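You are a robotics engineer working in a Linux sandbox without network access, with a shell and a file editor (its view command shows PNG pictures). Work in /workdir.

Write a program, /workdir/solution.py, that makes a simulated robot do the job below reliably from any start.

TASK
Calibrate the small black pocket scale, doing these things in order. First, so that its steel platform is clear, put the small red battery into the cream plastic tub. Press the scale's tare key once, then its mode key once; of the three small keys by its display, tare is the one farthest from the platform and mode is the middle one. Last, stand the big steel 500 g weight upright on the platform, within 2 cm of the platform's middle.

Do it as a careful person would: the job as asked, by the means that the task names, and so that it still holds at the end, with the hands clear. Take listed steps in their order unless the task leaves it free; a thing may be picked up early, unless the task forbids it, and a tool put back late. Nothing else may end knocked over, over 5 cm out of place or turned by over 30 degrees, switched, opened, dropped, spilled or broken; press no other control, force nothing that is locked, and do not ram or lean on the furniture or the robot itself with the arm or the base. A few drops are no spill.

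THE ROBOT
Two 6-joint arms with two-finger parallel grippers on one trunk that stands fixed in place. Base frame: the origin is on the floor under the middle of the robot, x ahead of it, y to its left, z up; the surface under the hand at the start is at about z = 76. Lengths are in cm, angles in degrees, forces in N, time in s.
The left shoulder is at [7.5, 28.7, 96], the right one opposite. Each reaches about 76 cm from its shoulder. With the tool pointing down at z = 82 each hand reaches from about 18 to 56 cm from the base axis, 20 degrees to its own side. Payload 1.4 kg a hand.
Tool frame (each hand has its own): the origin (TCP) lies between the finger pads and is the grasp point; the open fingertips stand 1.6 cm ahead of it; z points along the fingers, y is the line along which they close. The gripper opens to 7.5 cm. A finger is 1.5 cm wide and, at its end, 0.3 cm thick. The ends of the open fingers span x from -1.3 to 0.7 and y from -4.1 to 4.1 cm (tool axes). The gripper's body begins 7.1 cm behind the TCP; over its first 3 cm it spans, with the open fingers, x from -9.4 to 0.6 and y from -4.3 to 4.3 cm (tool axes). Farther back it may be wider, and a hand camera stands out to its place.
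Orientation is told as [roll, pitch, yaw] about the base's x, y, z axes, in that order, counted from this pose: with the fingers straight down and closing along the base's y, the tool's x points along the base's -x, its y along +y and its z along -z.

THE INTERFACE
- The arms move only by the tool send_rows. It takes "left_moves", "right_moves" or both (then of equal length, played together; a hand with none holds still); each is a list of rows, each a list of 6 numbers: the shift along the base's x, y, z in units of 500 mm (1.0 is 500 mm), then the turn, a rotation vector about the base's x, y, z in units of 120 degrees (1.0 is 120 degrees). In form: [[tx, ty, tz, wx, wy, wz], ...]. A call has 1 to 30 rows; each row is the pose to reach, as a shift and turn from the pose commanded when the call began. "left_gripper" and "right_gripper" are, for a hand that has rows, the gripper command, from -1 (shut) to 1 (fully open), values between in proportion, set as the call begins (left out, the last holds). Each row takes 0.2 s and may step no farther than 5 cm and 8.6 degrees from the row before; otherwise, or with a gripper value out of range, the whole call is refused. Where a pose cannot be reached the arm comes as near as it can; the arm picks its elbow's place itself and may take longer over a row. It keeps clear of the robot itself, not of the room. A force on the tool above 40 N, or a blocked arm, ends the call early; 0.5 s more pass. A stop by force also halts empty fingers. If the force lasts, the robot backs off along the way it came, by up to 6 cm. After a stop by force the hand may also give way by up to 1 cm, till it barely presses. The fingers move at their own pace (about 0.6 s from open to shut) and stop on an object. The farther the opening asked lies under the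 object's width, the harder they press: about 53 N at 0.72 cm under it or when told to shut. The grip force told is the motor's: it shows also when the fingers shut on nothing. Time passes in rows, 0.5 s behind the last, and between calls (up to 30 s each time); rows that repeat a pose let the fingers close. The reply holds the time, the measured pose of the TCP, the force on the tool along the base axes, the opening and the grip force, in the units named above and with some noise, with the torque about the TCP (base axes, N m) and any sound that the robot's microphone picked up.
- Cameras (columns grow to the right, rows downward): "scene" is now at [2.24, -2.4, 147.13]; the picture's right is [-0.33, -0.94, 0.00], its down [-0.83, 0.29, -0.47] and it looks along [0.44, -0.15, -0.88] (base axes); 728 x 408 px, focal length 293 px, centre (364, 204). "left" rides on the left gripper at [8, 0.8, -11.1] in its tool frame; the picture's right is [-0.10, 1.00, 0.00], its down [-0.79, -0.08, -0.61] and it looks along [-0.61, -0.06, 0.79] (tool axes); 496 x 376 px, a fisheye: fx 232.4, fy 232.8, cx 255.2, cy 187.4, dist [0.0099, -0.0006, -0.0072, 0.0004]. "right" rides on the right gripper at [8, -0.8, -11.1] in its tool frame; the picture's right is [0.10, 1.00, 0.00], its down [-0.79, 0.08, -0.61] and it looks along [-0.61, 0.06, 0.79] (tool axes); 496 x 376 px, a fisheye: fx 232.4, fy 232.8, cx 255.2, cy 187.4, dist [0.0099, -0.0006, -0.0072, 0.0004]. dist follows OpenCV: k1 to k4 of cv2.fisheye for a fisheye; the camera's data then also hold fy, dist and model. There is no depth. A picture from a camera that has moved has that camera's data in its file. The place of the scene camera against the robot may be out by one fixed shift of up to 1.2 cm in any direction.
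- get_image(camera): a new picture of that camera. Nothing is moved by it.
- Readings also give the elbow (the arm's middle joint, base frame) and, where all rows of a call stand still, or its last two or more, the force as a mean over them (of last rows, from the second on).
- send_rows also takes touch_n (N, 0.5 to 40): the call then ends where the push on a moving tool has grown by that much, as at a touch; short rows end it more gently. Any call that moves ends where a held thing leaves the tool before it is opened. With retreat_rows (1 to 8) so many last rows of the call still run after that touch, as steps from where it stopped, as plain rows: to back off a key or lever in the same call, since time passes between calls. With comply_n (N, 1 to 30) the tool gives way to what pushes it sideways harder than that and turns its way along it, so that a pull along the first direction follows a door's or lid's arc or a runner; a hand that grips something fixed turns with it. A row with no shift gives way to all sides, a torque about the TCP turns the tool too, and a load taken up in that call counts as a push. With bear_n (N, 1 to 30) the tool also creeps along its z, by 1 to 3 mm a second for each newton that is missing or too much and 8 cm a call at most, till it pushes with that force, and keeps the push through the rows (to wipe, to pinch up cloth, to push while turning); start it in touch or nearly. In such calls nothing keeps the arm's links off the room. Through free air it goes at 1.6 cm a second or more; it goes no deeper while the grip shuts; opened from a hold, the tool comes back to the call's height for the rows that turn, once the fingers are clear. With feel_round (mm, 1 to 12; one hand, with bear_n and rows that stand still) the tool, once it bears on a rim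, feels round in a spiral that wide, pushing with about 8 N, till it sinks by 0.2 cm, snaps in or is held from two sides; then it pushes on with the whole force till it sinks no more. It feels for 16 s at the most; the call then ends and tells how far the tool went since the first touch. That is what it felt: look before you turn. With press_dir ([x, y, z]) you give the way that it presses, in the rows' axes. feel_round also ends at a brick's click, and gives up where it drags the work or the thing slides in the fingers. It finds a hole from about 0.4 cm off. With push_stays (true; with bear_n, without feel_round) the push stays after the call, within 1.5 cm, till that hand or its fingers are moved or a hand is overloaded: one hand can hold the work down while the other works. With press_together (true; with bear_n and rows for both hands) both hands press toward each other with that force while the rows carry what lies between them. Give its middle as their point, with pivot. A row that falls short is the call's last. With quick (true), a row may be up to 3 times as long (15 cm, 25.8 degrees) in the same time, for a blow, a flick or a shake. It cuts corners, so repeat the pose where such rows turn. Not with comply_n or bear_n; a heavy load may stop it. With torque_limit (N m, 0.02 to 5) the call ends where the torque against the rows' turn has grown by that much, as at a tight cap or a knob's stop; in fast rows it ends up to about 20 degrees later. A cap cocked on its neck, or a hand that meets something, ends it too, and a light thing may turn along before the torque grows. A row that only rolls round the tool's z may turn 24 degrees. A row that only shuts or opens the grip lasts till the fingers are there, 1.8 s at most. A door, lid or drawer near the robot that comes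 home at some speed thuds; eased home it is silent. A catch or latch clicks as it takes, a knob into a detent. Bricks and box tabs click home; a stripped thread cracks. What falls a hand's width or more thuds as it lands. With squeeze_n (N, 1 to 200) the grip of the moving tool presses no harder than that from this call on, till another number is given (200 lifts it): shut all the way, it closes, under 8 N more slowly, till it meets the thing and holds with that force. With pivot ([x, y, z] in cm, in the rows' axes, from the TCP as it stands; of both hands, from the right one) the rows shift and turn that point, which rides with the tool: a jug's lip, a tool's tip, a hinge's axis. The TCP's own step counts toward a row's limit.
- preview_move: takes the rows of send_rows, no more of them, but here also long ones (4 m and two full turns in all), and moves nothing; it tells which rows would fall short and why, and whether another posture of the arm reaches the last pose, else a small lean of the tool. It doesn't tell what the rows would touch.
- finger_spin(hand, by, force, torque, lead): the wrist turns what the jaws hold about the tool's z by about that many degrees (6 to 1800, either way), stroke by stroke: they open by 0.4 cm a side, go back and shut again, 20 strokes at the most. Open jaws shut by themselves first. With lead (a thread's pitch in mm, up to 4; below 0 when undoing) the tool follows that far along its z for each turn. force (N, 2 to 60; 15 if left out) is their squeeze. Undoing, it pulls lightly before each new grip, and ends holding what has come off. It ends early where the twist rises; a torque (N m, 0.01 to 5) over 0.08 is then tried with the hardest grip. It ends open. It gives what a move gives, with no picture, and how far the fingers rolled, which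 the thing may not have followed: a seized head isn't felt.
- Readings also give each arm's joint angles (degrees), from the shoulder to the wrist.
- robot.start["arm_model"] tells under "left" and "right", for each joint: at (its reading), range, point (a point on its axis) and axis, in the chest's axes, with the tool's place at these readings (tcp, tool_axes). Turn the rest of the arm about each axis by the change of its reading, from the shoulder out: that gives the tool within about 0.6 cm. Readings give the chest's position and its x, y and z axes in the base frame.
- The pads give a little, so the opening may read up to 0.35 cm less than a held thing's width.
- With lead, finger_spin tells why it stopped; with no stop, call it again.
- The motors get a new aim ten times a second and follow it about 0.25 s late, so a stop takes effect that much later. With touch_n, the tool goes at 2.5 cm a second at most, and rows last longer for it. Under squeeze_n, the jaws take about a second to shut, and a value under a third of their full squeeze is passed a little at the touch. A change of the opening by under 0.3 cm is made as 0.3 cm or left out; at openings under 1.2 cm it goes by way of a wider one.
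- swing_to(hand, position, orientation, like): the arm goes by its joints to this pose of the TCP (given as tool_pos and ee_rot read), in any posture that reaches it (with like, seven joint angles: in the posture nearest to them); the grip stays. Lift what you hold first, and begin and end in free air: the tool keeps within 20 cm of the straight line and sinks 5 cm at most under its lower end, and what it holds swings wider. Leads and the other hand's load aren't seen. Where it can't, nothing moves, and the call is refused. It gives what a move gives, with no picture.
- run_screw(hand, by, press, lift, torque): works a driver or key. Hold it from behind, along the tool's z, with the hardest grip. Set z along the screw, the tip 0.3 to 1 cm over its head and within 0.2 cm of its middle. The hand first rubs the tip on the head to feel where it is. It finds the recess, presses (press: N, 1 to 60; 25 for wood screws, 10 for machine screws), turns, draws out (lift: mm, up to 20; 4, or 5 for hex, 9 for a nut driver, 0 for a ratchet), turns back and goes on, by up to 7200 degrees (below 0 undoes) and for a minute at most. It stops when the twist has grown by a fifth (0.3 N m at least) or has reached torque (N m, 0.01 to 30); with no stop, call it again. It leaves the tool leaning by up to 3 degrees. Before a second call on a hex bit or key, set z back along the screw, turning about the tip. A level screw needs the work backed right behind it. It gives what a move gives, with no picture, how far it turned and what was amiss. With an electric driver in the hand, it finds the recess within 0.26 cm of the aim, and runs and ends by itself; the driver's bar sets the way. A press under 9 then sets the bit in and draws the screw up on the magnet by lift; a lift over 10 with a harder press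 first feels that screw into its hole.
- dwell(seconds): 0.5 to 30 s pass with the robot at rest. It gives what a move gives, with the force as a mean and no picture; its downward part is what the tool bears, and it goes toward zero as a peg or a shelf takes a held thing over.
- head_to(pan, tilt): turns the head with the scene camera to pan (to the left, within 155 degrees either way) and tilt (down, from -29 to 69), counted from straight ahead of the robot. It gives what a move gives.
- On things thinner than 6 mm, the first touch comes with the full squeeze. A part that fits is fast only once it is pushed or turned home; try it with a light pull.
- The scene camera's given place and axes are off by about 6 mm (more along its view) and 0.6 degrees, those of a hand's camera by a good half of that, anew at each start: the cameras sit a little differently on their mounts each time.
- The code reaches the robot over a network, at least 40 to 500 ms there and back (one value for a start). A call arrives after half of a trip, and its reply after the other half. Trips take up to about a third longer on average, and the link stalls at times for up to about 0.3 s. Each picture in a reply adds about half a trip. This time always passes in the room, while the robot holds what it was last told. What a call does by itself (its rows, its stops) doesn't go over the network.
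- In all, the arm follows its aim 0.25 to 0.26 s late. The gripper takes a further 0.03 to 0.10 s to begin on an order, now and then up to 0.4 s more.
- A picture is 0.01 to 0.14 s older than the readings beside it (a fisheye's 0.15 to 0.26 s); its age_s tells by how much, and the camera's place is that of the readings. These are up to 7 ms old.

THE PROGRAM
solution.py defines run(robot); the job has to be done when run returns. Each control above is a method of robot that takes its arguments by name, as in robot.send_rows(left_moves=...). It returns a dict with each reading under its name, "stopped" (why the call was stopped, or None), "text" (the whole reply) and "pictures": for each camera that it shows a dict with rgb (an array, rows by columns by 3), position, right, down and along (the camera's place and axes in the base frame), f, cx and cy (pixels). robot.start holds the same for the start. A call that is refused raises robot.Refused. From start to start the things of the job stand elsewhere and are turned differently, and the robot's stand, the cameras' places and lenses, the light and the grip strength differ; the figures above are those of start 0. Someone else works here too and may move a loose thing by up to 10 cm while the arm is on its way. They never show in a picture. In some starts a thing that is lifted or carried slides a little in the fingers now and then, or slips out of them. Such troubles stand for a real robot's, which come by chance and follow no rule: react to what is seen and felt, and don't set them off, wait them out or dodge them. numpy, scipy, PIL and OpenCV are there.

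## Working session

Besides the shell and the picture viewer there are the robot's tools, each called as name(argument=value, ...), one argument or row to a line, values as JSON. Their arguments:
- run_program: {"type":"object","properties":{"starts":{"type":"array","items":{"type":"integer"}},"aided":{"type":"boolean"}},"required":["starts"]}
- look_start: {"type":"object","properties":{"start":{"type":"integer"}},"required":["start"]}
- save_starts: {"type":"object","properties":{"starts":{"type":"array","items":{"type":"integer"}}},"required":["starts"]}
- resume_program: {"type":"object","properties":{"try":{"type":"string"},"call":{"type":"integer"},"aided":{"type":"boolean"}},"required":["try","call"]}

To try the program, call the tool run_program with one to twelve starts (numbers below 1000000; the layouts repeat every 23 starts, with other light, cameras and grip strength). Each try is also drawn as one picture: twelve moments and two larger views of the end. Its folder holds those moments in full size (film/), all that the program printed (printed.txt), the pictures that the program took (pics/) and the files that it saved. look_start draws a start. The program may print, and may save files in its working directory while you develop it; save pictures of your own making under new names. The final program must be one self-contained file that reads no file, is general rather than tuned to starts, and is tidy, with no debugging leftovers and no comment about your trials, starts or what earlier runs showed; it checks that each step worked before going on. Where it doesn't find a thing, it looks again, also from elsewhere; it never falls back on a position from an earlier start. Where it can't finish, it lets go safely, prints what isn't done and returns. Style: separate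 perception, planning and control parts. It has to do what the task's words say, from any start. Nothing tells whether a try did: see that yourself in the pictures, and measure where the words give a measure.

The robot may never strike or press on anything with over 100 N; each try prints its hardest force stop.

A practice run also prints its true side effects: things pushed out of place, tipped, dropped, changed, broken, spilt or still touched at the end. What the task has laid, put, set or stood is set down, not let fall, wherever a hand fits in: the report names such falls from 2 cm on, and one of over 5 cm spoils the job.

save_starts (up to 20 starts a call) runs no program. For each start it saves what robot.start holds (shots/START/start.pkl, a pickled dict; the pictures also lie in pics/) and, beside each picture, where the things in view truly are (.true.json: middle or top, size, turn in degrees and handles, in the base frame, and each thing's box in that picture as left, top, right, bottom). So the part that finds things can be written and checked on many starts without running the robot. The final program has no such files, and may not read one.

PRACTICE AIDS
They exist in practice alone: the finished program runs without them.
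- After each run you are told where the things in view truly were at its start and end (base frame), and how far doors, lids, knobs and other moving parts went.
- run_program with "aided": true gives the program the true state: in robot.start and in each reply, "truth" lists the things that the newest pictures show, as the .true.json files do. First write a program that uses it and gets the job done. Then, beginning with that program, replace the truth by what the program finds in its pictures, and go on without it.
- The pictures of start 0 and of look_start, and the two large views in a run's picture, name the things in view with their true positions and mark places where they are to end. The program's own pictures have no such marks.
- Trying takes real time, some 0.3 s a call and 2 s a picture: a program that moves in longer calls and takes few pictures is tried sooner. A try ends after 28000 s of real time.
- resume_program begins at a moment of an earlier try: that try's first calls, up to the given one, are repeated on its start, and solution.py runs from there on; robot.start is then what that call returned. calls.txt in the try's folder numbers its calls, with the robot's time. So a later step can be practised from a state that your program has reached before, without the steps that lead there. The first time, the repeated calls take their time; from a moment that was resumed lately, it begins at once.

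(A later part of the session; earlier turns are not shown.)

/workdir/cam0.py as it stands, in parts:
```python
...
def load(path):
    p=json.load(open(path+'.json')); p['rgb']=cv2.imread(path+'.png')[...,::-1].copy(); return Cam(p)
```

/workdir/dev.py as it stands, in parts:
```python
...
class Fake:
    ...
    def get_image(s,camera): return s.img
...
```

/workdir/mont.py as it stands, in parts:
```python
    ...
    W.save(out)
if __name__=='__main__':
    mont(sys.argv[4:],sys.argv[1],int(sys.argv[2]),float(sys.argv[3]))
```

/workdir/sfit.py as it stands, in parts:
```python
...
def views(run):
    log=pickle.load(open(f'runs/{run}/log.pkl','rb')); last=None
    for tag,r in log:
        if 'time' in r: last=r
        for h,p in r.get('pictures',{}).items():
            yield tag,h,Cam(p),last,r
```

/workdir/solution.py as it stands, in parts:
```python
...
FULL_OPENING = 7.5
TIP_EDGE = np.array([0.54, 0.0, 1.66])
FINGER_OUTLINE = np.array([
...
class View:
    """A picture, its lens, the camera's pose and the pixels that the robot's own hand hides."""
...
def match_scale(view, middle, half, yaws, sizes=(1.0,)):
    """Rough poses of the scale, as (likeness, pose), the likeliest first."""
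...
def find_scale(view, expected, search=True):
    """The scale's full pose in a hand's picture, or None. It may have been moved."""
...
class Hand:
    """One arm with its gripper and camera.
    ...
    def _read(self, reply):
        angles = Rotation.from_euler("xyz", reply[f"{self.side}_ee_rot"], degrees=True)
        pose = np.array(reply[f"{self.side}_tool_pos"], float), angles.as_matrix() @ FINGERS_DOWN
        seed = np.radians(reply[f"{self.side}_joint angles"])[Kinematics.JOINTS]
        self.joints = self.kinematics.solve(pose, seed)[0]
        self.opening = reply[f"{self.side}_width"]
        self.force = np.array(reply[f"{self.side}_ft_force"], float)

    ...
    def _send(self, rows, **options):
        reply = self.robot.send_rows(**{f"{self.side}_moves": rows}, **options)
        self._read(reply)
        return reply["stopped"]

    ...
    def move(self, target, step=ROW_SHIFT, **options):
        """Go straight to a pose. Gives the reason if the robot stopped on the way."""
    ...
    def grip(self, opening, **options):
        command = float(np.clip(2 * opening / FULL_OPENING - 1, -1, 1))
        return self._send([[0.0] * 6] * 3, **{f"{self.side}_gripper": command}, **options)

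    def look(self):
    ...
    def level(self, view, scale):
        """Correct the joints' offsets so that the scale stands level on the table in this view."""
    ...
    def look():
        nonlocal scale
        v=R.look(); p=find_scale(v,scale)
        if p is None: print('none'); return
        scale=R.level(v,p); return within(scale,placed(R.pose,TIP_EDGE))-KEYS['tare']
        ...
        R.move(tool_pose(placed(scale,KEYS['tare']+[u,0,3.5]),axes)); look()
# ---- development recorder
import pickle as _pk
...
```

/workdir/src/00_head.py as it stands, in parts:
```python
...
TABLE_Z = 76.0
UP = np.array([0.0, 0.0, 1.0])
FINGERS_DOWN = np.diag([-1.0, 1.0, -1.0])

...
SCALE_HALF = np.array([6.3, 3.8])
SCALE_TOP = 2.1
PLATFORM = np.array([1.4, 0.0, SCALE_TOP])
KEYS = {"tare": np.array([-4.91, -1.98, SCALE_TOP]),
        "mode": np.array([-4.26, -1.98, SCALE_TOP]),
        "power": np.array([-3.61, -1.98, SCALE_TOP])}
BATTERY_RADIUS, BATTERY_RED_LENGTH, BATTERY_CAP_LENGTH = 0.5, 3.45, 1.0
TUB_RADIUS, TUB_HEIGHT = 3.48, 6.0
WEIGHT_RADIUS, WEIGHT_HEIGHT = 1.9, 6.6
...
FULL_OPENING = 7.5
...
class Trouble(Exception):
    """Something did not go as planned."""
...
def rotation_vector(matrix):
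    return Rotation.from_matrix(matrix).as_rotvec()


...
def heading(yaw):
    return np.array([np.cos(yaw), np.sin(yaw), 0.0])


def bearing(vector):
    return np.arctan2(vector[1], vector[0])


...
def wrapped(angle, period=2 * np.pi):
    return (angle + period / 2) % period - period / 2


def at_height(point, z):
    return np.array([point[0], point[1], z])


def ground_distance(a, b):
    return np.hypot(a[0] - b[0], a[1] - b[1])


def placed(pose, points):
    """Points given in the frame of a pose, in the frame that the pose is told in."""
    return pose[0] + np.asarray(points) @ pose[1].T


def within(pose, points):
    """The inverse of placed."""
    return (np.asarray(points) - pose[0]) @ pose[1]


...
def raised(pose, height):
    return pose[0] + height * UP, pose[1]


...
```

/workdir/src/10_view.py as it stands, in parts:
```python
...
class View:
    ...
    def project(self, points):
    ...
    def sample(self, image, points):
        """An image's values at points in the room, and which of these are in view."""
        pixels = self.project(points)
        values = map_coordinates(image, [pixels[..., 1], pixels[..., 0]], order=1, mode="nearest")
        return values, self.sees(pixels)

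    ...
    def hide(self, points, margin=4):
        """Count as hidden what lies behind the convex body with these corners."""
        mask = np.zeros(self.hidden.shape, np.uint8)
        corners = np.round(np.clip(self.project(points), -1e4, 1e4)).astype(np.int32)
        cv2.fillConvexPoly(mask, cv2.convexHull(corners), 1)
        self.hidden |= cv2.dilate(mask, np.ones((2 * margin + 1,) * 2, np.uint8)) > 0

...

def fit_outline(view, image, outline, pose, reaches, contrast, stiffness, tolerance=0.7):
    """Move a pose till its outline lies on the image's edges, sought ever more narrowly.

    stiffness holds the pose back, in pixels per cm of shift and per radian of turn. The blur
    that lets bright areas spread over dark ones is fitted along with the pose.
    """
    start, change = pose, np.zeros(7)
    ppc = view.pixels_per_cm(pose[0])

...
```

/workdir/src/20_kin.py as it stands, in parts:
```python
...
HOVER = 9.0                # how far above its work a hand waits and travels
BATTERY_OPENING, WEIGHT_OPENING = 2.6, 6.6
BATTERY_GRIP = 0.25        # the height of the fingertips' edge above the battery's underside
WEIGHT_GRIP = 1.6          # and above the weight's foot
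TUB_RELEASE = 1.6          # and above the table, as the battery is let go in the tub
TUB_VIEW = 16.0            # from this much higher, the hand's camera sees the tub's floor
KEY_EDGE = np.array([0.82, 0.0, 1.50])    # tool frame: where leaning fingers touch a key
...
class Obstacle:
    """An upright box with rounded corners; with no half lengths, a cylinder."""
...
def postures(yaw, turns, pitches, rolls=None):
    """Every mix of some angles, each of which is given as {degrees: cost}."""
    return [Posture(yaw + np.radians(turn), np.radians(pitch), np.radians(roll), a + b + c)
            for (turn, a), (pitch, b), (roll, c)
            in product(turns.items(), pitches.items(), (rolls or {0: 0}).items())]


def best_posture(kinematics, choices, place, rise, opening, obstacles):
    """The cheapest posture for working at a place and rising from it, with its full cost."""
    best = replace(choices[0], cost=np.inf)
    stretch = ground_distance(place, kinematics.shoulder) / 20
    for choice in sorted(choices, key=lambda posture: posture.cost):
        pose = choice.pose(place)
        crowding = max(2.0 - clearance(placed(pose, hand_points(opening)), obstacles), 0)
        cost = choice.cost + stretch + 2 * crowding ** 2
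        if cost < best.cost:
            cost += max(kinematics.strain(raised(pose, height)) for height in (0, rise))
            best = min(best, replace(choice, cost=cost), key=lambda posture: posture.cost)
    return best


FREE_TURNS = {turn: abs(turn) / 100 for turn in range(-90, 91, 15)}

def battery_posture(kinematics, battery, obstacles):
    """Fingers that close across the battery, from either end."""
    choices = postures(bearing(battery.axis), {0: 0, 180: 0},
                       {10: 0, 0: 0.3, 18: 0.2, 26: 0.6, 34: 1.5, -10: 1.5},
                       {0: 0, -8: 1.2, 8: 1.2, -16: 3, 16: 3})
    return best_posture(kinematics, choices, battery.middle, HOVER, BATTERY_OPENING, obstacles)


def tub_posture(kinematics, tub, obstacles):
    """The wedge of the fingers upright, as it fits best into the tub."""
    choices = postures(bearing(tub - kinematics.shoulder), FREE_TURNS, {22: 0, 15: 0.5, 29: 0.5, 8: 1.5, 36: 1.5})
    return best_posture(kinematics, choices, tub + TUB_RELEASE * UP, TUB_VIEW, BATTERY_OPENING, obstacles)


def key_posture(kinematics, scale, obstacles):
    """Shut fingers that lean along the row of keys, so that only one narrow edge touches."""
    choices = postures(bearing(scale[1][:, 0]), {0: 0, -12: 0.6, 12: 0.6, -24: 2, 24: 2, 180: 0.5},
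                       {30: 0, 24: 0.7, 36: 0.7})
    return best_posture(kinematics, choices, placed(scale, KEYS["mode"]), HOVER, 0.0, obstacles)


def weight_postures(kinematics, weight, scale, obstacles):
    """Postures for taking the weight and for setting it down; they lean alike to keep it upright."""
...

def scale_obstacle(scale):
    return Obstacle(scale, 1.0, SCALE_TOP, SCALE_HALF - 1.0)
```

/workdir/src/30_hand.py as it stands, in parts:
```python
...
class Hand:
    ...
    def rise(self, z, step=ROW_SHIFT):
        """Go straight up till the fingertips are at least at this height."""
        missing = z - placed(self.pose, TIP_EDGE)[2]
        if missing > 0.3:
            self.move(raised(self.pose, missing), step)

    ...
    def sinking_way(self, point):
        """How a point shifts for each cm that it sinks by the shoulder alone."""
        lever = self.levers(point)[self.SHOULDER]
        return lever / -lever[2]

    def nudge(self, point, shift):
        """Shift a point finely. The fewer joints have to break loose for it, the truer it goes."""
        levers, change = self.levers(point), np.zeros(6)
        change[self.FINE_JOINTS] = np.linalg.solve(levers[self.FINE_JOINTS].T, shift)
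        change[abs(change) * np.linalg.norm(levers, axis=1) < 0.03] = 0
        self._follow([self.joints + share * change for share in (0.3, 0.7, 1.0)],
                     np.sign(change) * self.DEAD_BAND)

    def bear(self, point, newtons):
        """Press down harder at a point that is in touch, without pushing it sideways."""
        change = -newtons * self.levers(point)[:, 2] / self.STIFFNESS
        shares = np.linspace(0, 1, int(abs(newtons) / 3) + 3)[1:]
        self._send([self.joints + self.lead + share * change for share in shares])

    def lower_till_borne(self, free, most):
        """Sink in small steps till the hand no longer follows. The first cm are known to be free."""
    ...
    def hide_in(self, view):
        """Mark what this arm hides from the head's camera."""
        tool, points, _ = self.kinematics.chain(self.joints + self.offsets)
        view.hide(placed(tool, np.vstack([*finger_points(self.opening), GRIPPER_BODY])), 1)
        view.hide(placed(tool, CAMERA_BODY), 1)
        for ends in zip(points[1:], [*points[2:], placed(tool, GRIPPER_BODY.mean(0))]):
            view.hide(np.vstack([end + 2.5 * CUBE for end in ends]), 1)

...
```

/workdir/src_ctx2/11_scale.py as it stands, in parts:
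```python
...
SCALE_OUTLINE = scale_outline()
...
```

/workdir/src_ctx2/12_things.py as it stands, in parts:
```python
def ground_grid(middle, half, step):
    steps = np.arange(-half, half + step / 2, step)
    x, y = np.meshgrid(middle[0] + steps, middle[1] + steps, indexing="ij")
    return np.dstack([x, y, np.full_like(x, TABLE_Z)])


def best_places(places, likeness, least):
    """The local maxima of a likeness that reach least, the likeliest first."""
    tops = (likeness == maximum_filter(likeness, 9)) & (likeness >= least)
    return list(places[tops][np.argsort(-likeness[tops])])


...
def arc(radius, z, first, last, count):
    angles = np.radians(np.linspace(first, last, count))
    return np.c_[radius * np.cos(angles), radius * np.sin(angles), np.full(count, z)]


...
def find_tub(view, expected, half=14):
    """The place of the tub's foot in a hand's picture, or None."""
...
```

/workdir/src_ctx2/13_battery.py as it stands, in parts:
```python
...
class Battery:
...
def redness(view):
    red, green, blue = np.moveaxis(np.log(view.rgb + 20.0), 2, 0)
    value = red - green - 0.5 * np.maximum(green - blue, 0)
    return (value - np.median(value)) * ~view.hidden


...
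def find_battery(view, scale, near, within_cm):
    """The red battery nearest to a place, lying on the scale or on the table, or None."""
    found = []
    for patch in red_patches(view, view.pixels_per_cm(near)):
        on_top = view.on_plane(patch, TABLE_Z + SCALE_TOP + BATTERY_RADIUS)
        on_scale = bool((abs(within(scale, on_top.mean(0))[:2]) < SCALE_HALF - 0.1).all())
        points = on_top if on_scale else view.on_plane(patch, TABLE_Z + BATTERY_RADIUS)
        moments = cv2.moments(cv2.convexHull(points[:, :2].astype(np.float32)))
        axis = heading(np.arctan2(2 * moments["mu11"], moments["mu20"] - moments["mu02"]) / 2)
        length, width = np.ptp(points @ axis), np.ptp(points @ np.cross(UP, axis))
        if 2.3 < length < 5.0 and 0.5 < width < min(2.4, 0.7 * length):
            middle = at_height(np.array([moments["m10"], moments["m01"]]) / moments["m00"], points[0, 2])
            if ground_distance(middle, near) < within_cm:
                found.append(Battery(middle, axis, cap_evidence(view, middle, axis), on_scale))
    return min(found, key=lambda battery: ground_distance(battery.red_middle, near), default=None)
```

```bash
cd /workdir
cat >> src/13_battery.py <<'E'


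def battery_in_tub(view, tub):
    """Whether something red shows through the tub's mouth."""
    mouth = ground_grid(tub, TUB_RADIUS, 0.1).reshape(-1, 3)
    mouth = mouth[np.hypot(*(mouth - tub)[:, :2].T) < TUB_RADIUS - 0.3]
    mouth[:, 2] = tub[2] + TUB_HEIGHT
    red, seen = view.sample(gaussian_filter(redness(view), 0.6), mouth)
    return ((red > 0.25) & seen).sum() * 0.1 ** 2 > 0.25


def spot_scale(view, misses):
    """The scale's rough pose in a picture of the whole work area, or None."""
    matches = match_scale(view, WORK_AREA, 45, np.radians(np.arange(0, 360, 7.5)))
    rated = [(likeness - doubt(pose[0], misses), pose) for likeness, pose in matches]
    likeness, pose = max(rated, key=lambda match: match[0], default=(0, None))
    return pose if likeness > 0.5 else None


def spot_beside(view, match, scale, misses):
    """The likeliest place of a thing that stands beside the scale, or None."""
    places, likeness = match(view, scale[0], 45)
    local = abs(within(scale, places)[..., :2])
    far = np.maximum(np.linalg.norm(local, axis=-1) - 30, 0)
    likeness = likeness - 0.025 * far - (local < SCALE_HALF + 1).all(-1) - doubt(places, misses)
    return next(iter(best_places(places, likeness, 0.45)), None)


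def doubt(places, misses):
    """Counts against places where a close look has found nothing."""
    return sum(0.15 * (np.linalg.norm(places - miss, axis=-1) < 6) for miss in misses)


E
python - <<'E'
p='/workdir/src/00_head.py'; s=open(p).read()
s=s.replace('''UP = np.array([0.0, 0.0, 1.0])
''','''WORK_AREA = np.array([40.0, 0.0, TABLE_Z])
UP = np.array([0.0, 0.0, 1.0])
''')
open(p,'w').write(s)
p='/workdir/src/12_things.py'; s=open(p).read()
s=s.replace('''    return best


def match_tub''','''    return best.pose[0] if best else None


def match_tub''')
open(p,'w').write(s)
p='/workdir/src/13_battery.py'; s=open(p).read()
s=s.replace('''default=None)



''','''default=None)


''')
open(p,'w').write(s)
E
cat > src/40_job.py <<'E'
def come_down(hand, aim, stages):
    """Lower a hand towards the pose that aim finds anew in each picture, and give that pose.

    A stage is a height above the pose, with the misses allowed there sideways and in height.
    """
    target = aim()
    for height, sideways, upwards in stages:
        hand.move(raised(target, height), step=1.2)
        for _ in range(5):
            target = aim()
            miss = raised(target, height)[0] - hand.pose[0]
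            if np.hypot(*miss[:2]) < sideways and abs(miss[2]) < upwards:
                break
            if np.hypot(*miss[:2]) > 3:
                raise Trouble("the thing under the hand has been moved")
            if np.linalg.norm(miss) < 0.8:
                hand.nudge(hand.pose[0], miss)
            else:
                hand.move(raised(target, height), step=0.7)
        else:
            raise Trouble("the hand does not settle over its work")
    return target


def land_on_key(hand, key_frame):
    """Set the edge of the shut fingertips lightly on the middle of a key.

    key_frame finds the key anew in each picture. The hand first goes to the line along which the
    shoulder alone lowers it onto the key.
    """
    clicks, last_height = hand.clicks, np.inf
    for _ in range(30):
        frame, edge = key_frame(), placed(hand.pose, KEY_EDGE)
        (along, across, height), way = within(frame, edge), hand.sinking_way(edge)
        landing = within(frame, edge + max(height, 0) * way) * [1, 1, 0]
        touching = height < 0.07 or (height < 0.3 and last_height - height < 0.03)
        last_height = np.inf
        if hand.clicks > clicks or (touching and abs(along) < 0.14 and abs(across) < 0.3):
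            return
        if touching:
            hand.nudge(edge, -0.45 * way)
        elif abs(landing[0]) > 0.08 + 0.1 * height or abs(landing[1]) > 0.2:
            hand.nudge(edge, max(0.3 - height, 0) * -way - frame[1] @ landing)
        else:
            hand.nudge(edge, max(height - 0.3, min(height, 0.3)) * way)
            last_height = height
    raise Trouble("the fingertips do not settle on the key")


def push_key(hand, key_frame):
    """Press ever harder till a click is heard or the fingertips leave the key, then ease off."""
    clicks, force = hand.clicks, 0.0
    while hand.clicks == clicks and force < 24:
        hand.bear(placed(hand.pose, KEY_EDGE), 2.0)
        force += 2.0
        if hand.clicks == clicks and abs(within(key_frame(), placed(hand.pose, KEY_EDGE))[0]) > 0.24:
            break
    hand.bear(placed(hand.pose, KEY_EDGE), -force)


# ----------------------------------------------------------------------------------------------
# Control: the job
# ----------------------------------------------------------------------------------------------

class Job:
    """The steps, and what is known of the things. A place that is None has to be sought."""
    ATTEMPTS = 6
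    PARKED = {"left": (26, 32, 101), "right": (26, -32, 101)}
    VIEWPOINTS = [(0, PARKED),
                  (-35, {**PARKED, "right": (18, -14, 101)}),
                  (35, {**PARKED, "left": (18, 14, 101)})]
    TRAVEL_Z = TABLE_Z + 9.0

    def __init__(self, robot):
        self.robot = robot
        self.hands = [Hand(robot, side) for side in self.PARKED]
        self.places = dict.fromkeys(("scale", "battery", "tub", "weight"))
        self.misses = {name: [] for name in self.places}
        self.load = None
        self.pressed = set()

    def attempt(self, step):
        """Do a step, trying again after trouble. Tells whether it got done."""
        for _ in range(self.ATTEMPTS):
            try:
                step()
                return True
            except Trouble as trouble:
                print(f"Trouble: {trouble}.")
        return False

    # Looking

    def park(self, hand, spot=None):
        spot = np.array(spot or self.PARKED[hand.side], float)
        if np.linalg.norm(hand.pose[0] - spot) > 4:
            hand.rise(self.TRAVEL_Z)
            hand.move((spot, FINGERS_DOWN))

    def survey(self, pan, spots):
        """Look over the table with the head for the things whose places are not known."""
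        for hand in self.hands:
            self.park(hand, spots[hand.side])
        self.robot.head_to(pan=pan, tilt=58)
        view = View(self.robot.get_image(camera="scene")["pictures"]["scene"])
        for hand in self.hands:
            hand.hide_in(view)
        places = self.places
        if places["scale"] is None:
            places["scale"] = spot_scale(view, self.misses["scale"])
        if places["scale"] is not None:
            for name, match in (("tub", match_tub), ("weight", match_weight)):
                if places[name] is None:
                    places[name] = spot_beside(view, match, places["scale"], self.misses[name])
            if places["battery"] is None:
                places["battery"] = find_battery(view, places["scale"], places["scale"][0], 20)

    def need(self, *names):
        """The places of some things. Those not known are sought, from one viewpoint after another."""
        first = sum(len(self.misses[name]) for name in names)
        for index in range(first, first + len(self.VIEWPOINTS)):
            if any(self.places[name] is None for name in names):
                self.survey(*self.VIEWPOINTS[index % len(self.VIEWPOINTS)])
        for name in names:
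            if self.places[name] is None:
                raise Trouble(f"the {name} is not to be seen")
        return [self.places[name] for name in names]

    def note(self, name, found, expected):
        """Keep what a close look has found; if that is nothing, the thing has to be sought anew."""
        self.places[name] = found
        if found is None:
            self.misses[name].append(expected)
            raise Trouble(f"the {name} is not where it was last seen")
        return found

    def see_scale(self, hand, view):
        expected = self.places["scale"]
        scale = find_scale(view, expected)
        if scale is not None and np.linalg.norm(scale[0] - view.pose[0]) < 30:
            scale = hand.level(view, scale)
        return self.note("scale", scale, expected[0])

    def see(self, name, find, view):
        return self.note(name, find(view, self.places[name]), self.places[name])

    def obstacles(self, *names):
        sizes = {"tub": (TUB_RADIUS, TUB_HEIGHT), "weight": (WEIGHT_RADIUS, WEIGHT_HEIGHT)}
        return [Obstacle((self.places[name], np.eye(3)), *sizes[name])
                for name in names if self.places[name] is not None]

    def choose(self, plan, hands=None):
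        """The hand that suits some work best, and its postures. The other hand gets out of the way."""
        hand, chosen = min(((hand, plan(hand.kinematics)) for hand in hands or self.hands),
                           key=lambda option: sum(posture.cost for posture in option[1]))
        if not np.isfinite(sum(posture.cost for posture in chosen)):
            raise Trouble("the work is out of reach")
        for other in self.hands:
            if other is not hand:
                self.park(other)
        hand.rise(self.TRAVEL_Z)
        return hand, *chosen

    # The battery

    def clear_platform(self):
        hand = self.take_battery()
        self.put_into_tub(hand)

    def take_battery(self):
        scale, tub = self.need("scale", "tub")
        if self.places["battery"] is None:
            self.places["battery"] = Battery(placed(scale, PLATFORM), scale[1][:, 0], 0.0, True)

        def plan(kinematics):
            return (battery_posture(kinematics, self.places["battery"], self.obstacles("tub", "weight")),
                    tub_posture(kinematics, tub, self.obstacles("weight")))

        def aim():
            view, known = hand.look(), self.places["battery"]
            battery = find_battery(view, self.see_scale(hand, view), known.middle, 16)
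            self.note("battery", battery, known.middle)
            battery.cap_ahead += known.cap_ahead * (battery.axis @ known.axis) ** 3
            return battery_grasp(battery, posture)

        hand, posture, _ = self.choose(plan)
        hand.grip(FULL_OPENING)
        hand.move(raised(battery_grasp(self.places["battery"], posture), HOVER))
        aim()
        hand, posture, _ = self.choose(plan, [hand])
        hand.move(raised(battery_grasp(self.places["battery"], posture), HOVER - 2))
        hand.grip(BATTERY_OPENING)
        come_down(hand, aim, [(3.5, 1.0, 1.0), (1.3, 0.35, 0.3), (0.0, 0.5, 0.14)])
        hand.grip(0.0, squeeze=20)
        if not 0.55 < hand.opening < 1.4:
            raise Trouble("the fingers did not get the battery")
        hand.rise(self.TRAVEL_Z, step=1.2)
        return hand

    def put_into_tub(self, hand):
        hand, posture = self.choose(
            lambda kinematics: [tub_posture(kinematics, self.places["tub"], self.obstacles("weight"))], [hand])

        def aim():
            return posture.pose(self.see("tub", find_tub, hand.look()) + TUB_RELEASE * UP)

        hand.move(posture.pose(at_height(self.places["tub"], self.TRAVEL_Z + 2)))
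        target = come_down(hand, aim, [(8.0, 1.5, 1.0), (5.8, 0.35, 0.5)])
        hand.move(target, step=0.8)
        if np.linalg.norm(hand.pose[0] - target[0]) > 1.0:
            raise Trouble("the hand did not get into the tub")
        hand.grip(1.9)
        hand.move(raised(target, 6.0), step=1.0)
        hand.move(raised(target, TUB_VIEW))
        view = hand.look()
        if not battery_in_tub(view, self.see("tub", find_tub, view)):
            raise Trouble("the battery does not show in the tub")

    # The keys

    def press(self, name):
        scale, = self.need("scale")

        def key_frame():
            scale = self.see_scale(hand, hand.look())
            return placed(scale, KEYS[name]), scale[1]

        def aim():
            place = key_frame()[0]
            return posture.pose(place, KEY_EDGE)

        def plan(kinematics):
            return [key_posture(kinematics, self.places["scale"], self.obstacles("tub", "weight"))]

        hand, posture = self.choose(plan)
        if not hand.mount_checked:
            hand.grip(FULL_OPENING)
        hand.move(posture.pose(placed(scale, KEYS[name]) + (HOVER - 2) * UP, KEY_EDGE))
        aim()
        hand, posture = self.choose(plan, [hand])
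        hand.grip(0.0)
        come_down(hand, aim, [(3.0, 1.0, 1.0), (1.0, 1.0, 0.5)])
        clicks = hand.clicks
        land_on_key(hand, key_frame)
        if hand.clicks == clicks:
            push_key(hand, key_frame)
        edge = placed(hand.pose, KEY_EDGE)
        hand.nudge(edge, -1.0 * hand.sinking_way(edge))
        if hand.clicks == clicks:
            raise Trouble(f"the {name} key did not click")

    # The weight

    def stand_weight(self):
        self.need("scale", "weight")

        def plan(kinematics):
            return weight_postures(kinematics, self.places["weight"], self.places["scale"], self.obstacles("tub"))

        def aim():
            return weight_grasp(self.see("weight", find_weight, hand.look()), taking)

        hand, taking, setting = self.choose(plan)
        hand.grip(FULL_OPENING)
        hand.move(raised(weight_grasp(self.places["weight"], taking), HOVER + 2))
        aim()
        hand, taking, setting = self.choose(plan, [hand])
        hand.grip(WEIGHT_OPENING)
        target = come_down(hand, aim, [(HOVER, 1.5, 1.5), (5.8, 0.5, 0.7), (0.0, 0.7, 0.6)])
        hand.grip(0.0)
        if abs(hand.opening - 2 * WEIGHT_RADIUS) > 0.6:
            raise Trouble("the fingers did not get the weight")
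        foot = within(hand.pose, self.places["weight"]) * [1, 0, 1]
        hand.move(raised(hand.pose, SCALE_TOP + 1.8), step=0.8)

        def aim_platform():
            view = hand.look()
            view.hide(placed(hand.pose, foot) + np.vstack([arc(WEIGHT_RADIUS + 0.2, z, 0, 330, 12) for z in (0, WEIGHT_HEIGHT)]))
            return setting.pose(placed(self.see_scale(hand, view), PLATFORM), foot)

        hand.look()
        hand.move(setting.pose(placed(self.places["scale"], PLATFORM) + 1.8 * UP, foot), step=1.2)
        come_down(hand, aim_platform, [(1.2, 0.5, 0.5)])
        hand.lower_till_borne(0.0, 4.0)
        hand.look()
        hand.grip(WEIGHT_OPENING)
        hand.look()
        hand.move(raised(hand.pose, 6.0), step=1.0)
        hand.look()
        hand.move(raised(hand.pose, 4.0))
        hand.look()


def run(robot):
    job = Job(robot)
    steps = [("putting the battery into the tub", job.clear_platform),
             ("pressing the tare key", partial(job.press, "tare")),
             ("pressing the mode key", partial(job.press, "mode")),
             ("standing the weight on the platform", job.stand_weight)]
    while steps and job.attempt(steps[0][1]):
        steps.pop(0)
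    for hand in job.hands:
        job.park(hand)
    print("Not done: " + ", ".join(name for name, _ in steps) + "." if steps else "The job is done.")
E
python - <<'E'
p='/workdir/src/20_kin.py'; s=open(p).read()
s=s.replace('''def tub_posture(''','''def battery_grasp(battery, posture):
    """The tool's pose round the battery, with the posture turned to the battery's axis."""
    yaw = posture.yaw + wrapped(bearing(battery.axis) - posture.yaw, np.pi)
    edge = battery.middle - 0.35 * heading(yaw) + (BATTERY_GRIP - BATTERY_RADIUS) * UP
    return replace(posture, yaw=yaw).pose(edge)


def tub_posture(''')
s=s.replace('''def scale_obstacle(''','''def weight_grasp(weight, posture):
    """The tool's pose that lays the fingers' pads along the weight's wall."""
    return posture.pose(weight - 0.55 * heading(posture.yaw) + WEIGHT_GRIP * UP)


def scale_obstacle(''')
open(p,'w').write(s)
p='/workdir/src/40_job.py'; s=open(p).read()
s=s.replace("ATTEMPTS = 6","ATTEMPTS = 1")
open(p,'w').write(s)
E
cat > build.sh <<'E'
#!/bin/sh
cd /workdir; cat src/*.py > solution.py; [ "$1" = final ] || cat rec.py >> solution.py; python -m py_compile solution.py
E
chmod +x build.sh; ./build.sh
cat > t22.py <<'E'
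exec(open('dev.py').read())
for st in [1,2,3,4,5,6,8,9,12,13,15,19]:
    log=pickle.load(open(f'/workdir/runs/005_start{st}/log.pkl','rb'))
    fk=Fake(log[0][1]); H=[Hand(fk,h) for h in ('left','right')]
    T=[r for t,r in log if t=='truth'][0]['T']
    for tag,r in log:
        if 'time' in r: last=r
        if tag=='survey': break
    v=View(r['pictures']['scene']); t=time.time()
    for h in H: h._read(last); h.hide_in(v)
    sc=spot_scale(v,[]); tub=spot_beside(v,match_tub,sc,[]); w=spot_beside(v,match_weight,sc,[]); b=find_battery(v,sc,sc[0],20)
    e=lambda p,n: None if p is None else round(ground_distance(p,T[n]['centre']),1)
    print(st,e(sc[0],'pocket scale'),e(tub,'spent battery tub'),e(w,'calibration weight'),e(b and b.middle,'battery'),'%.1fs'%(time.time()-t))
    if st==1:
        im=v.rgb.copy(); im[v.hidden]=im[v.hidden]//2+np.array([100,0,0],np.uint8); cv2.imwrite('v/a.png',im[...,::-1])
E
python t22.py
```

```text
1 1.3 1.5 1.2 1.7 2.9s
2 1.2 1.5 1.4 1.6 1.8s
3 1.6 1.8 2.1 2.2 1.8s
4 2.2 2.1 1.9 2.1 1.8s
5 1.3 1.0 1.2 1.5 1.7s
6 1.2 0.9 1.5 0.8 1.7s
8 0.8 1.0 0.9 0.8 2.0s
9 1.1 1.5 1.0 0.9 2.9s
12 1.1 0.8 0.9 0.9 2.9s
13 0.2 0.3 0.1 0.4 2.7s
15 0.4 0.4 0.6 0.4 2.4s
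19 0.7 0.8 0.9 1.3 2.4s
```

run_program(
  starts=[1],
  aided=true,
)

```text
start 1: the program ran to its end; ended at 48 s after 23 calls; force stops 0; side effects: cell is still touched; picture: runs/010_start1/film.png
truly, at the start (base frame, cm): battery middle [47.7, 2.0, 78.6], turned -158.0 degrees; spent battery tub middle [38.2, 10.9, 79.0], turned -72.0 degrees; calibration weight middle [44.0, -13.4, 79.3], turned -164.0 degrees; pocket scale platform top [44.9, 0.0, 78.1], turned -90.0 degrees; pocket scale middle [43.5, 0.0, 77.1], turned -90.0 degrees; weighing dish middle [55.5, 27.5, 77.1], turned -90.0 degrees; tester slider middle [54.4, -33.7, 77.7], slid to 0.0 (shut 0.0, open 2.0); battery tester middle [56.6, -37.0, 77.0], turned -90.0 degrees; small weighing dish middle [65.0, 27.5, 76.8], turned -90.0 degrees
truly, at the end (base frame, cm): battery middle [25.3, 31.9, 100.5], turned -178.0 degrees; spent battery tub middle [38.2, 10.9, 79.0], turned -72.0 degrees; tare key middle [38.6, -2.0, 78.0], slid to -0.0 (shut 0.0, open 0.1); calibration weight middle [44.0, -13.4, 79.3], turned -164.0 degrees; pocket scale platform top [44.9, -0.1, 78.1], turned -90.0 degrees; tester slider middle [54.4, -33.7, 77.7], slid to 0.0 (shut 0.0, open 2.0); weighing dish middle [55.5, 27.5, 77.1], turned -90.0 degrees; battery tester middle [56.6, -37.0, 77.0], turned -90.0 degrees; wash bowl middle [40.0, -65.5, 78.8], turned -90.0 degrees; pocket scale middle [43.5, 0.0, 77.1], turned -90.0 degrees; teaspoon middle [60.0, 47.0, 76.7], turned -82.0 degrees
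truly, parts that move: tester slider slides from 0 (shut) to 20 (open) mm: 0 at the start, 0 to 0 on the way, 0 at the end; left work table drawer slides from 0 (shut) to 661 (open) mm: 0 at the start, 0 to 0 on the way, 0 at the end; right work table drawer slides from 0 (shut) to 661 (open) mm: 0 at the start, 0 to 0 on the way, 0 at the end; tare key slides from 0 (shut) to 1 (open) mm: -0 at the start, -0 to -0 on the way, -0 at the end; mode key slides from 0 (shut) to 1 (open) mm: -0 at the start, -0 to -0 on the way, -0 at the end; power key slides from 0 (shut) to 1 (open) mm: -0 at the start, -0 to -0 on the way, -0 at the end
Trouble: the tub is not where it was last seen.
Not done: putting the battery into the tub, pressing the tare key, pressing the mode key, standing the weight on the platform.
```

```bash
cd /workdir
cat > rp.py <<'E'
"""offline replay: python rp.py RUN [from_call [to_call]]"""
import glob,pickle,sys,numpy as np,cv2
np.set_printoptions(precision=2,suppress=True,linewidth=220)
class Done(BaseException): pass
class Replay:
    class Refused(Exception): pass
    def __init__(s,log): s.log=[l for l in log if l[0]!='note']; s.start=log[0][2]; s.i=0; s.truth={t['name']:t for t in s.start.get('truth',[]) if t['name']!='battery' or t['centre'][2]>78}
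    def __getattr__(s,n):
        def g(**k):
            s.i+=1
            if s.i>=len(s.log) or s.log[s.i][0]!=n: raise Done(f'{s.i} {n}')
            r=s.log[s.i][2]
            for t in r.get('truth',[]):
                if t['name']!='battery' or 'battery' not in s.truth or t['size']==s.truth['battery']['size']: s.truth[t['name']]=t
            if s.on: s.on(n,k,r)
            return r
        return g
def replay(run,lo=0,hi=10**9,src=None,quiet=False,moves=True):
    d=glob.glob(f'/workdir/runs/{run}*')[0]; log=pickle.load(open(d+'/log.pkl','rb'))
    code=open(src or d+'/solution.py').read().split('# ---- development recorder')[0]
    import types; M=types.ModuleType('sol'); sys.modules['sol']=M; G=M.__dict__; exec(code,G); R=Replay(log); G['views']={}; G['R']=R; G['found']={}
    def P(*a):
        if lo<=R.i<=hi and not quiet: print(R.i,*a)
    def on(n,k,r):
        if n=='send_rows' and (r['stopped'] or r.get('heard')): P('  !!',r['stopped'],r.get('heard'))
    R.on=on; G['print']=lambda *a: quiet or print(R.i,'>>',*a)
    H=G['Hand']; cur={}
    def wrap(o,n,post):
        f=o[n] if isinstance(o,dict) else getattr(o,n)
        def g(*a,**k):
            r=f(*a,**k); post(r,*a,**k); return r
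        o.__setitem__(n,g) if isinstance(o,dict) else setattr(o,n,g)
    tip=lambda h:G['placed'](h.pose,G['TIP_EDGE'])
    def looked(v,h): G['views'][R.i]=v; v.tool=h.pose; v.opening=h.opening; cur['h']=h
    wrap(H,'look',looked)
    if moves:
        wrap(H,'move',lambda r,h,t,*a,**k:P(h.side[0],'move',tip(h),'err',h.pose[0]-t[0]))
        wrap(H,'nudge',lambda r,h,p,s:P('  nudge',s))
        wrap(H,'bear',lambda r,h,p,f:P('  bear',f,tip(h)))
        wrap(H,'grip',lambda r,h,o,**k:P('  grip',o,h.opening))
    def rel(p): return None if p is None else p-tip(cur['h'])
    def fs(r,v,*a,**k):
        G['found'][R.i,'scale']=r
        if r is None: return P('   scale None')
        P('   scale',r[0],'edge-tare',G['within'](r,G['placed'](cur['h'].pose,G['KEY_EDGE']))-G['KEYS']['tare'])
    wrap(G,'find_scale',fs)
    for n in ('tub','weight'):
        def ft(r,v,*a,n=n,**k): G['found'][R.i,n]=r; P('   '+n,r,'rel',rel(r))
        wrap(G,'find_'+n,ft)
    def fb(r,v,*a,**k):
        G['found'][R.i,'battery']=r
        P('   battery',*((r.red_middle,round(np.degrees(G['bearing'](r.axis))),round(r.cap_ahead,1),r.on_scale) if r else (None,)))
    wrap(G,'find_battery',fb)
    try: G['run'](R)
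    except Done as e: print('replay ended',e)
    return G
def sheet(G,idx,name='v/a.png',cols=3,k=1.0,mask=False):
    ims=[]
    for i in idx:
        v=G['views'][i]; im=v.rgb.copy()
        if mask: im[v.hidden]=im[v.hidden]//2+np.array([100,0,0],np.uint8)
        im=cv2.resize(im,None,fx=k,fy=k,interpolation=cv2.INTER_AREA); cv2.putText(im,str(i),(5,18),0,.6,(255,255,0),2); ims.append(im)
    while len(ims)%cols: ims.append(ims[0]*0)
    cv2.imwrite(name,np.vstack([np.hstack(ims[i:i+cols]) for i in range(0,len(ims),cols)])[...,::-1])
if __name__=='__main__':
    a=sys.argv; G=replay(a[1],*[int(x) for x in a[2:4]]); print('views',list(G['views']))
E
python rp.py 010_start1; python -c "
from rp import *
G=replay('010_start1',quiet=True); k=list(G['views']); sheet(G,k[-3:],mask=True,k=.8)"
```

```text
1 l move [25.27 32.11 99.53] err [-0.18  0.11  0.19]
2 r move [ 25.04 -32.    99.38] err [-0.42  0.    0.04]
4    battery [49.14  3.44 78.6 ] 28 -1.8 True
5   grip 7.5 7.5
6 l move [48.21  2.86 87.26] err [-0.18 -0.18 -0.09]
7    scale [44.27  0.77 74.68] edge-tare [ 7.73  5.19 10.54]
7    battery [51.18 -0.4  78.6 ] 21 -3.4 True
8 l move [50.17 -0.59 84.86] err [-0.2   0.1  -0.49]
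9   grip 2.6 2.55
10    scale [45.48 -2.62 77.36] edge-tare [9.68 3.66 5.16]
10    battery [48.45  0.97 78.6 ] 20 -4.1 True
11 l move [47.66  0.76 81.96] err [-0.    0.09  0.11]
12    scale [43.61 -1.18 76.1 ] edge-tare [8.59 3.87 3.85]
12    battery [48.48  1.36 78.6 ] 19 -3.3 True
13 l move [47.79  1.22 79.47] err [ 0.12  0.14 -0.18]
14    scale [43.73 -0.61 75.95] edge-tare [8.64 3.81 1.53]
14    battery [48.64  1.82 78.6 ] 20 -2.1 True
15 l move [47.83  1.37 78.38] err [-0.01 -0.16  0.03]
16    scale [43.69 -0.41 76.  ] edge-tare [8.73 3.78 0.35]
16    battery [48.58  1.74 78.6 ] 19 -1.9 True
17   grip 0.0 0.92
18 l move [47.75  1.56 85.15] err [0.05 0.07 0.15]
19 l move [39.28 12.14 87.12] err [0.06 0.08 0.12]
20    tub [38.46 10.65 76.04] rel [ -0.79  -1.5  -11.09]
21 l move [38.2  10.76 85.16] err [-0.23  0.1  -0.48]
22    tub None rel None
22 >> Trouble: the tub is not where it was last seen.
23 l move [25.48 31.72 99.96] err [-0.02 -0.28  0.64]
23 >> Not done: putting the battery into the tub, pressing the tare key, pressing the mode key, standing the weight on the platform.
views [7, 10, 12, 14, 16, 20, 22]
```

View /workdir/v/a.png

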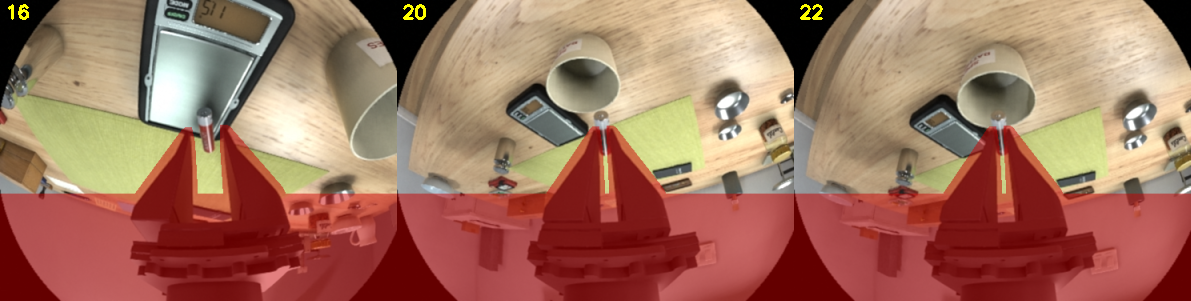

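```bash
cd /workdir; cat > t23.py <<'E'
from rp import *
G=replay('010_start1',quiet=True); globals().update({k:v for k,v in G.items() if k not in('print','__name__')})
f0=G['fit_outline']
def f(*a,**k):
    r=f0(*a,**k); print('  fit',a[3][0],r.pose[0],round(r.score,2),round(r.visible,2),np.degrees(rotation_vector(r.pose[1]))); return r
G['fit_outline']=f
for i in (20,22):
    v=views[i]; p,l=match_tub(v,np.array([38.4,10.6,76]),14); print(i,l.max(),best_places(p,l,.1)[:3]); find_tub(v,np.array([38.4,10.6,76]))
ims=[]
for i in (7,10):
    v=views[i]; sc=(np.array([44,0,76.]),np.eye(3)); p=find_scale(v,sc)
    px=v.project(placed(p,SCALE_OUTLINE.points)); c=px.mean(0).astype(int); im=cv2.resize(v.rgb[max(c[1]-70,0):c[1]+70,c[0]-70:c[0]+70],None,fx=4,fy=4,interpolation=cv2.INTER_CUBIC)
    for a in (px-[c[0]-70,max(c[1]-70,0)]+.5)*4: cv2.circle(im,tuple(a.astype(int)),1,(255,0,0),-1)
    ims.append(cv2.copyMakeBorder(im,0,560-im.shape[0],0,0,0))
cv2.imwrite('v/a.png',np.hstack(ims)[...,::-1])
E
python t23.py
```

```text
20 0.6380762574093072 [array([38.9, 11.1, 76. ]), array([45.9, 23.6, 76. ]), array([35.4,  5.6, 76. ])]
  fit [38.9 11.1 76. ] [38.46 10.65 76.04] 0.92 1.0 [ 0. -0. -0.]
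22 0.6342989216826553 [array([38.4, 10.6, 76. ]), array([45.4, 22.6, 76. ]), array([42.9,  7.6, 76. ])]
  fit [38.4 10.6 76. ] [38.34 10.51 76.07] 0.87 0.92 [ 0. -0. -0.]
  fit [44.  0. 76.] [44.  0. 76.] 0.0 0.35 [0. 0. 0.]
  fit [45.32 -2.91 77.81] [45.61 -2.8  77.39] 0.93 0.39 [-1.88 -3.85 -1.98]
  fit [46.5  -2.64 76.  ] [45.62 -2.78 77.4 ] 0.96 0.39 [-1.14 -3.99 -1.97]
  fit [46.5  -2.64 76.  ] [45.62 -2.78 77.4 ] 0.96 0.39 [-1.14 -3.99 -1.97]
  fit [45.32 -2.65 77.81] [45.62 -2.78 77.4 ] 0.96 0.39 [-1.19 -3.98 -1.97]
  fit [46.5  -2.64 76.  ] [45.62 -2.78 77.4 ] 0.96 0.39 [-1.14 -3.99 -1.97]
  fit [46.5  -2.64 76.  ] [45.62 -2.78 77.4 ] 0.96 0.39 [-1.14 -3.99 -1.97]
  fit [46.5  -2.64 76.  ] [45.2  -2.89 77.39] 0.44 0.81 [ -4.83   9.71 177.47]
  fit [46.5  -2.64 76.  ] [45.2  -2.89 77.39] 0.44 0.81 [ -4.86   9.66 177.47]Traceback (most recent call last):
  File "/workdir/t23.py", line 12, in <module>
    px=v.project(placed(p,SCALE_OUTLINE.points)); c=px.mean(0).astype(int); im=cv2.resize(v.rgb[max(c[1]-70,0):c[1]+70,c[0]-70:c[0]+70],None,fx=4,fy=4,interpolation=cv2.INTER_CUBIC)
                 ~~~~~~^^^^^^^^^^^^^^^^^^^^^^^^
  File "<string>", line 95, in placed
TypeError: 'NoneType' object is not subscriptable
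```

```bash
cd /workdir; cat > t23.py <<'E'
from rp import *
G=replay('010_start1',quiet=True); globals().update({k:v for k,v in G.items() if k not in('print','__name__')})
f0=G['fit_outline']
def f(*a,**k):
    r=f0(*a,**k); print('  fit',a[3][0],r.pose[0],round(r.score,2),round(r.visible,2),np.degrees(rotation_vector(r.pose[1]))); return r
G['fit_outline']=f
v=views[22]; find_tub(v,found[20,'tub'])
ims=[]
for i in (7,12):
    v=views[i]; sc=(np.array([47,-2 if i==7 else 0,76.]) if i==7 else np.array([43.7,-.6,76]),np.eye(3)); p=find_scale(v,sc)
    px=v.project(placed(p,SCALE_OUTLINE.points)); c=px.mean(0).astype(int); im=cv2.resize(v.rgb[0:140,c[0]-70:c[0]+70],None,fx=4,fy=4,interpolation=cv2.INTER_CUBIC)
    for a in (px-[c[0]-70,0]+.5)*4: cv2.circle(im,tuple(a.astype(int)),1,(255,0,0),-1)
    ims.append(im)
cv2.imwrite('v/a.png',np.hstack(ims)[...,::-1])
E
python t23.py
```

```text
  fit [38.96 11.15 76.  ] [38.38 11.51 76.68] 0.22 0.92 [ 0. -0.  0.]
  fit [44.96 22.65 76.  ] [45.77 23.22 75.54] 0.28 1.0 [-0.  0. -0.]
  fit [42.96  7.65 76.  ] [42.27  7.72 76.66] 0.14 0.68 [-0.  0.  0.]
  fit [34.96  5.65 76.  ] [35.59  4.33 74.64] 0.27 1.0 [ 0. -0.  0.]
  fit [41.96  4.65 76.  ] [40.79  5.21 76.77] 0.34 0.72 [ 0.  0. -0.]
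  fit [47. -2. 76.] [46.55 -2.55 76.  ] 0.77 0.53 [ 0.11 -0.01 -1.39]
  fit [43.7 -0.6 76. ] [43.62 -0.8  76.  ] 0.92 0.68 [-0.    0.   -1.78]
```

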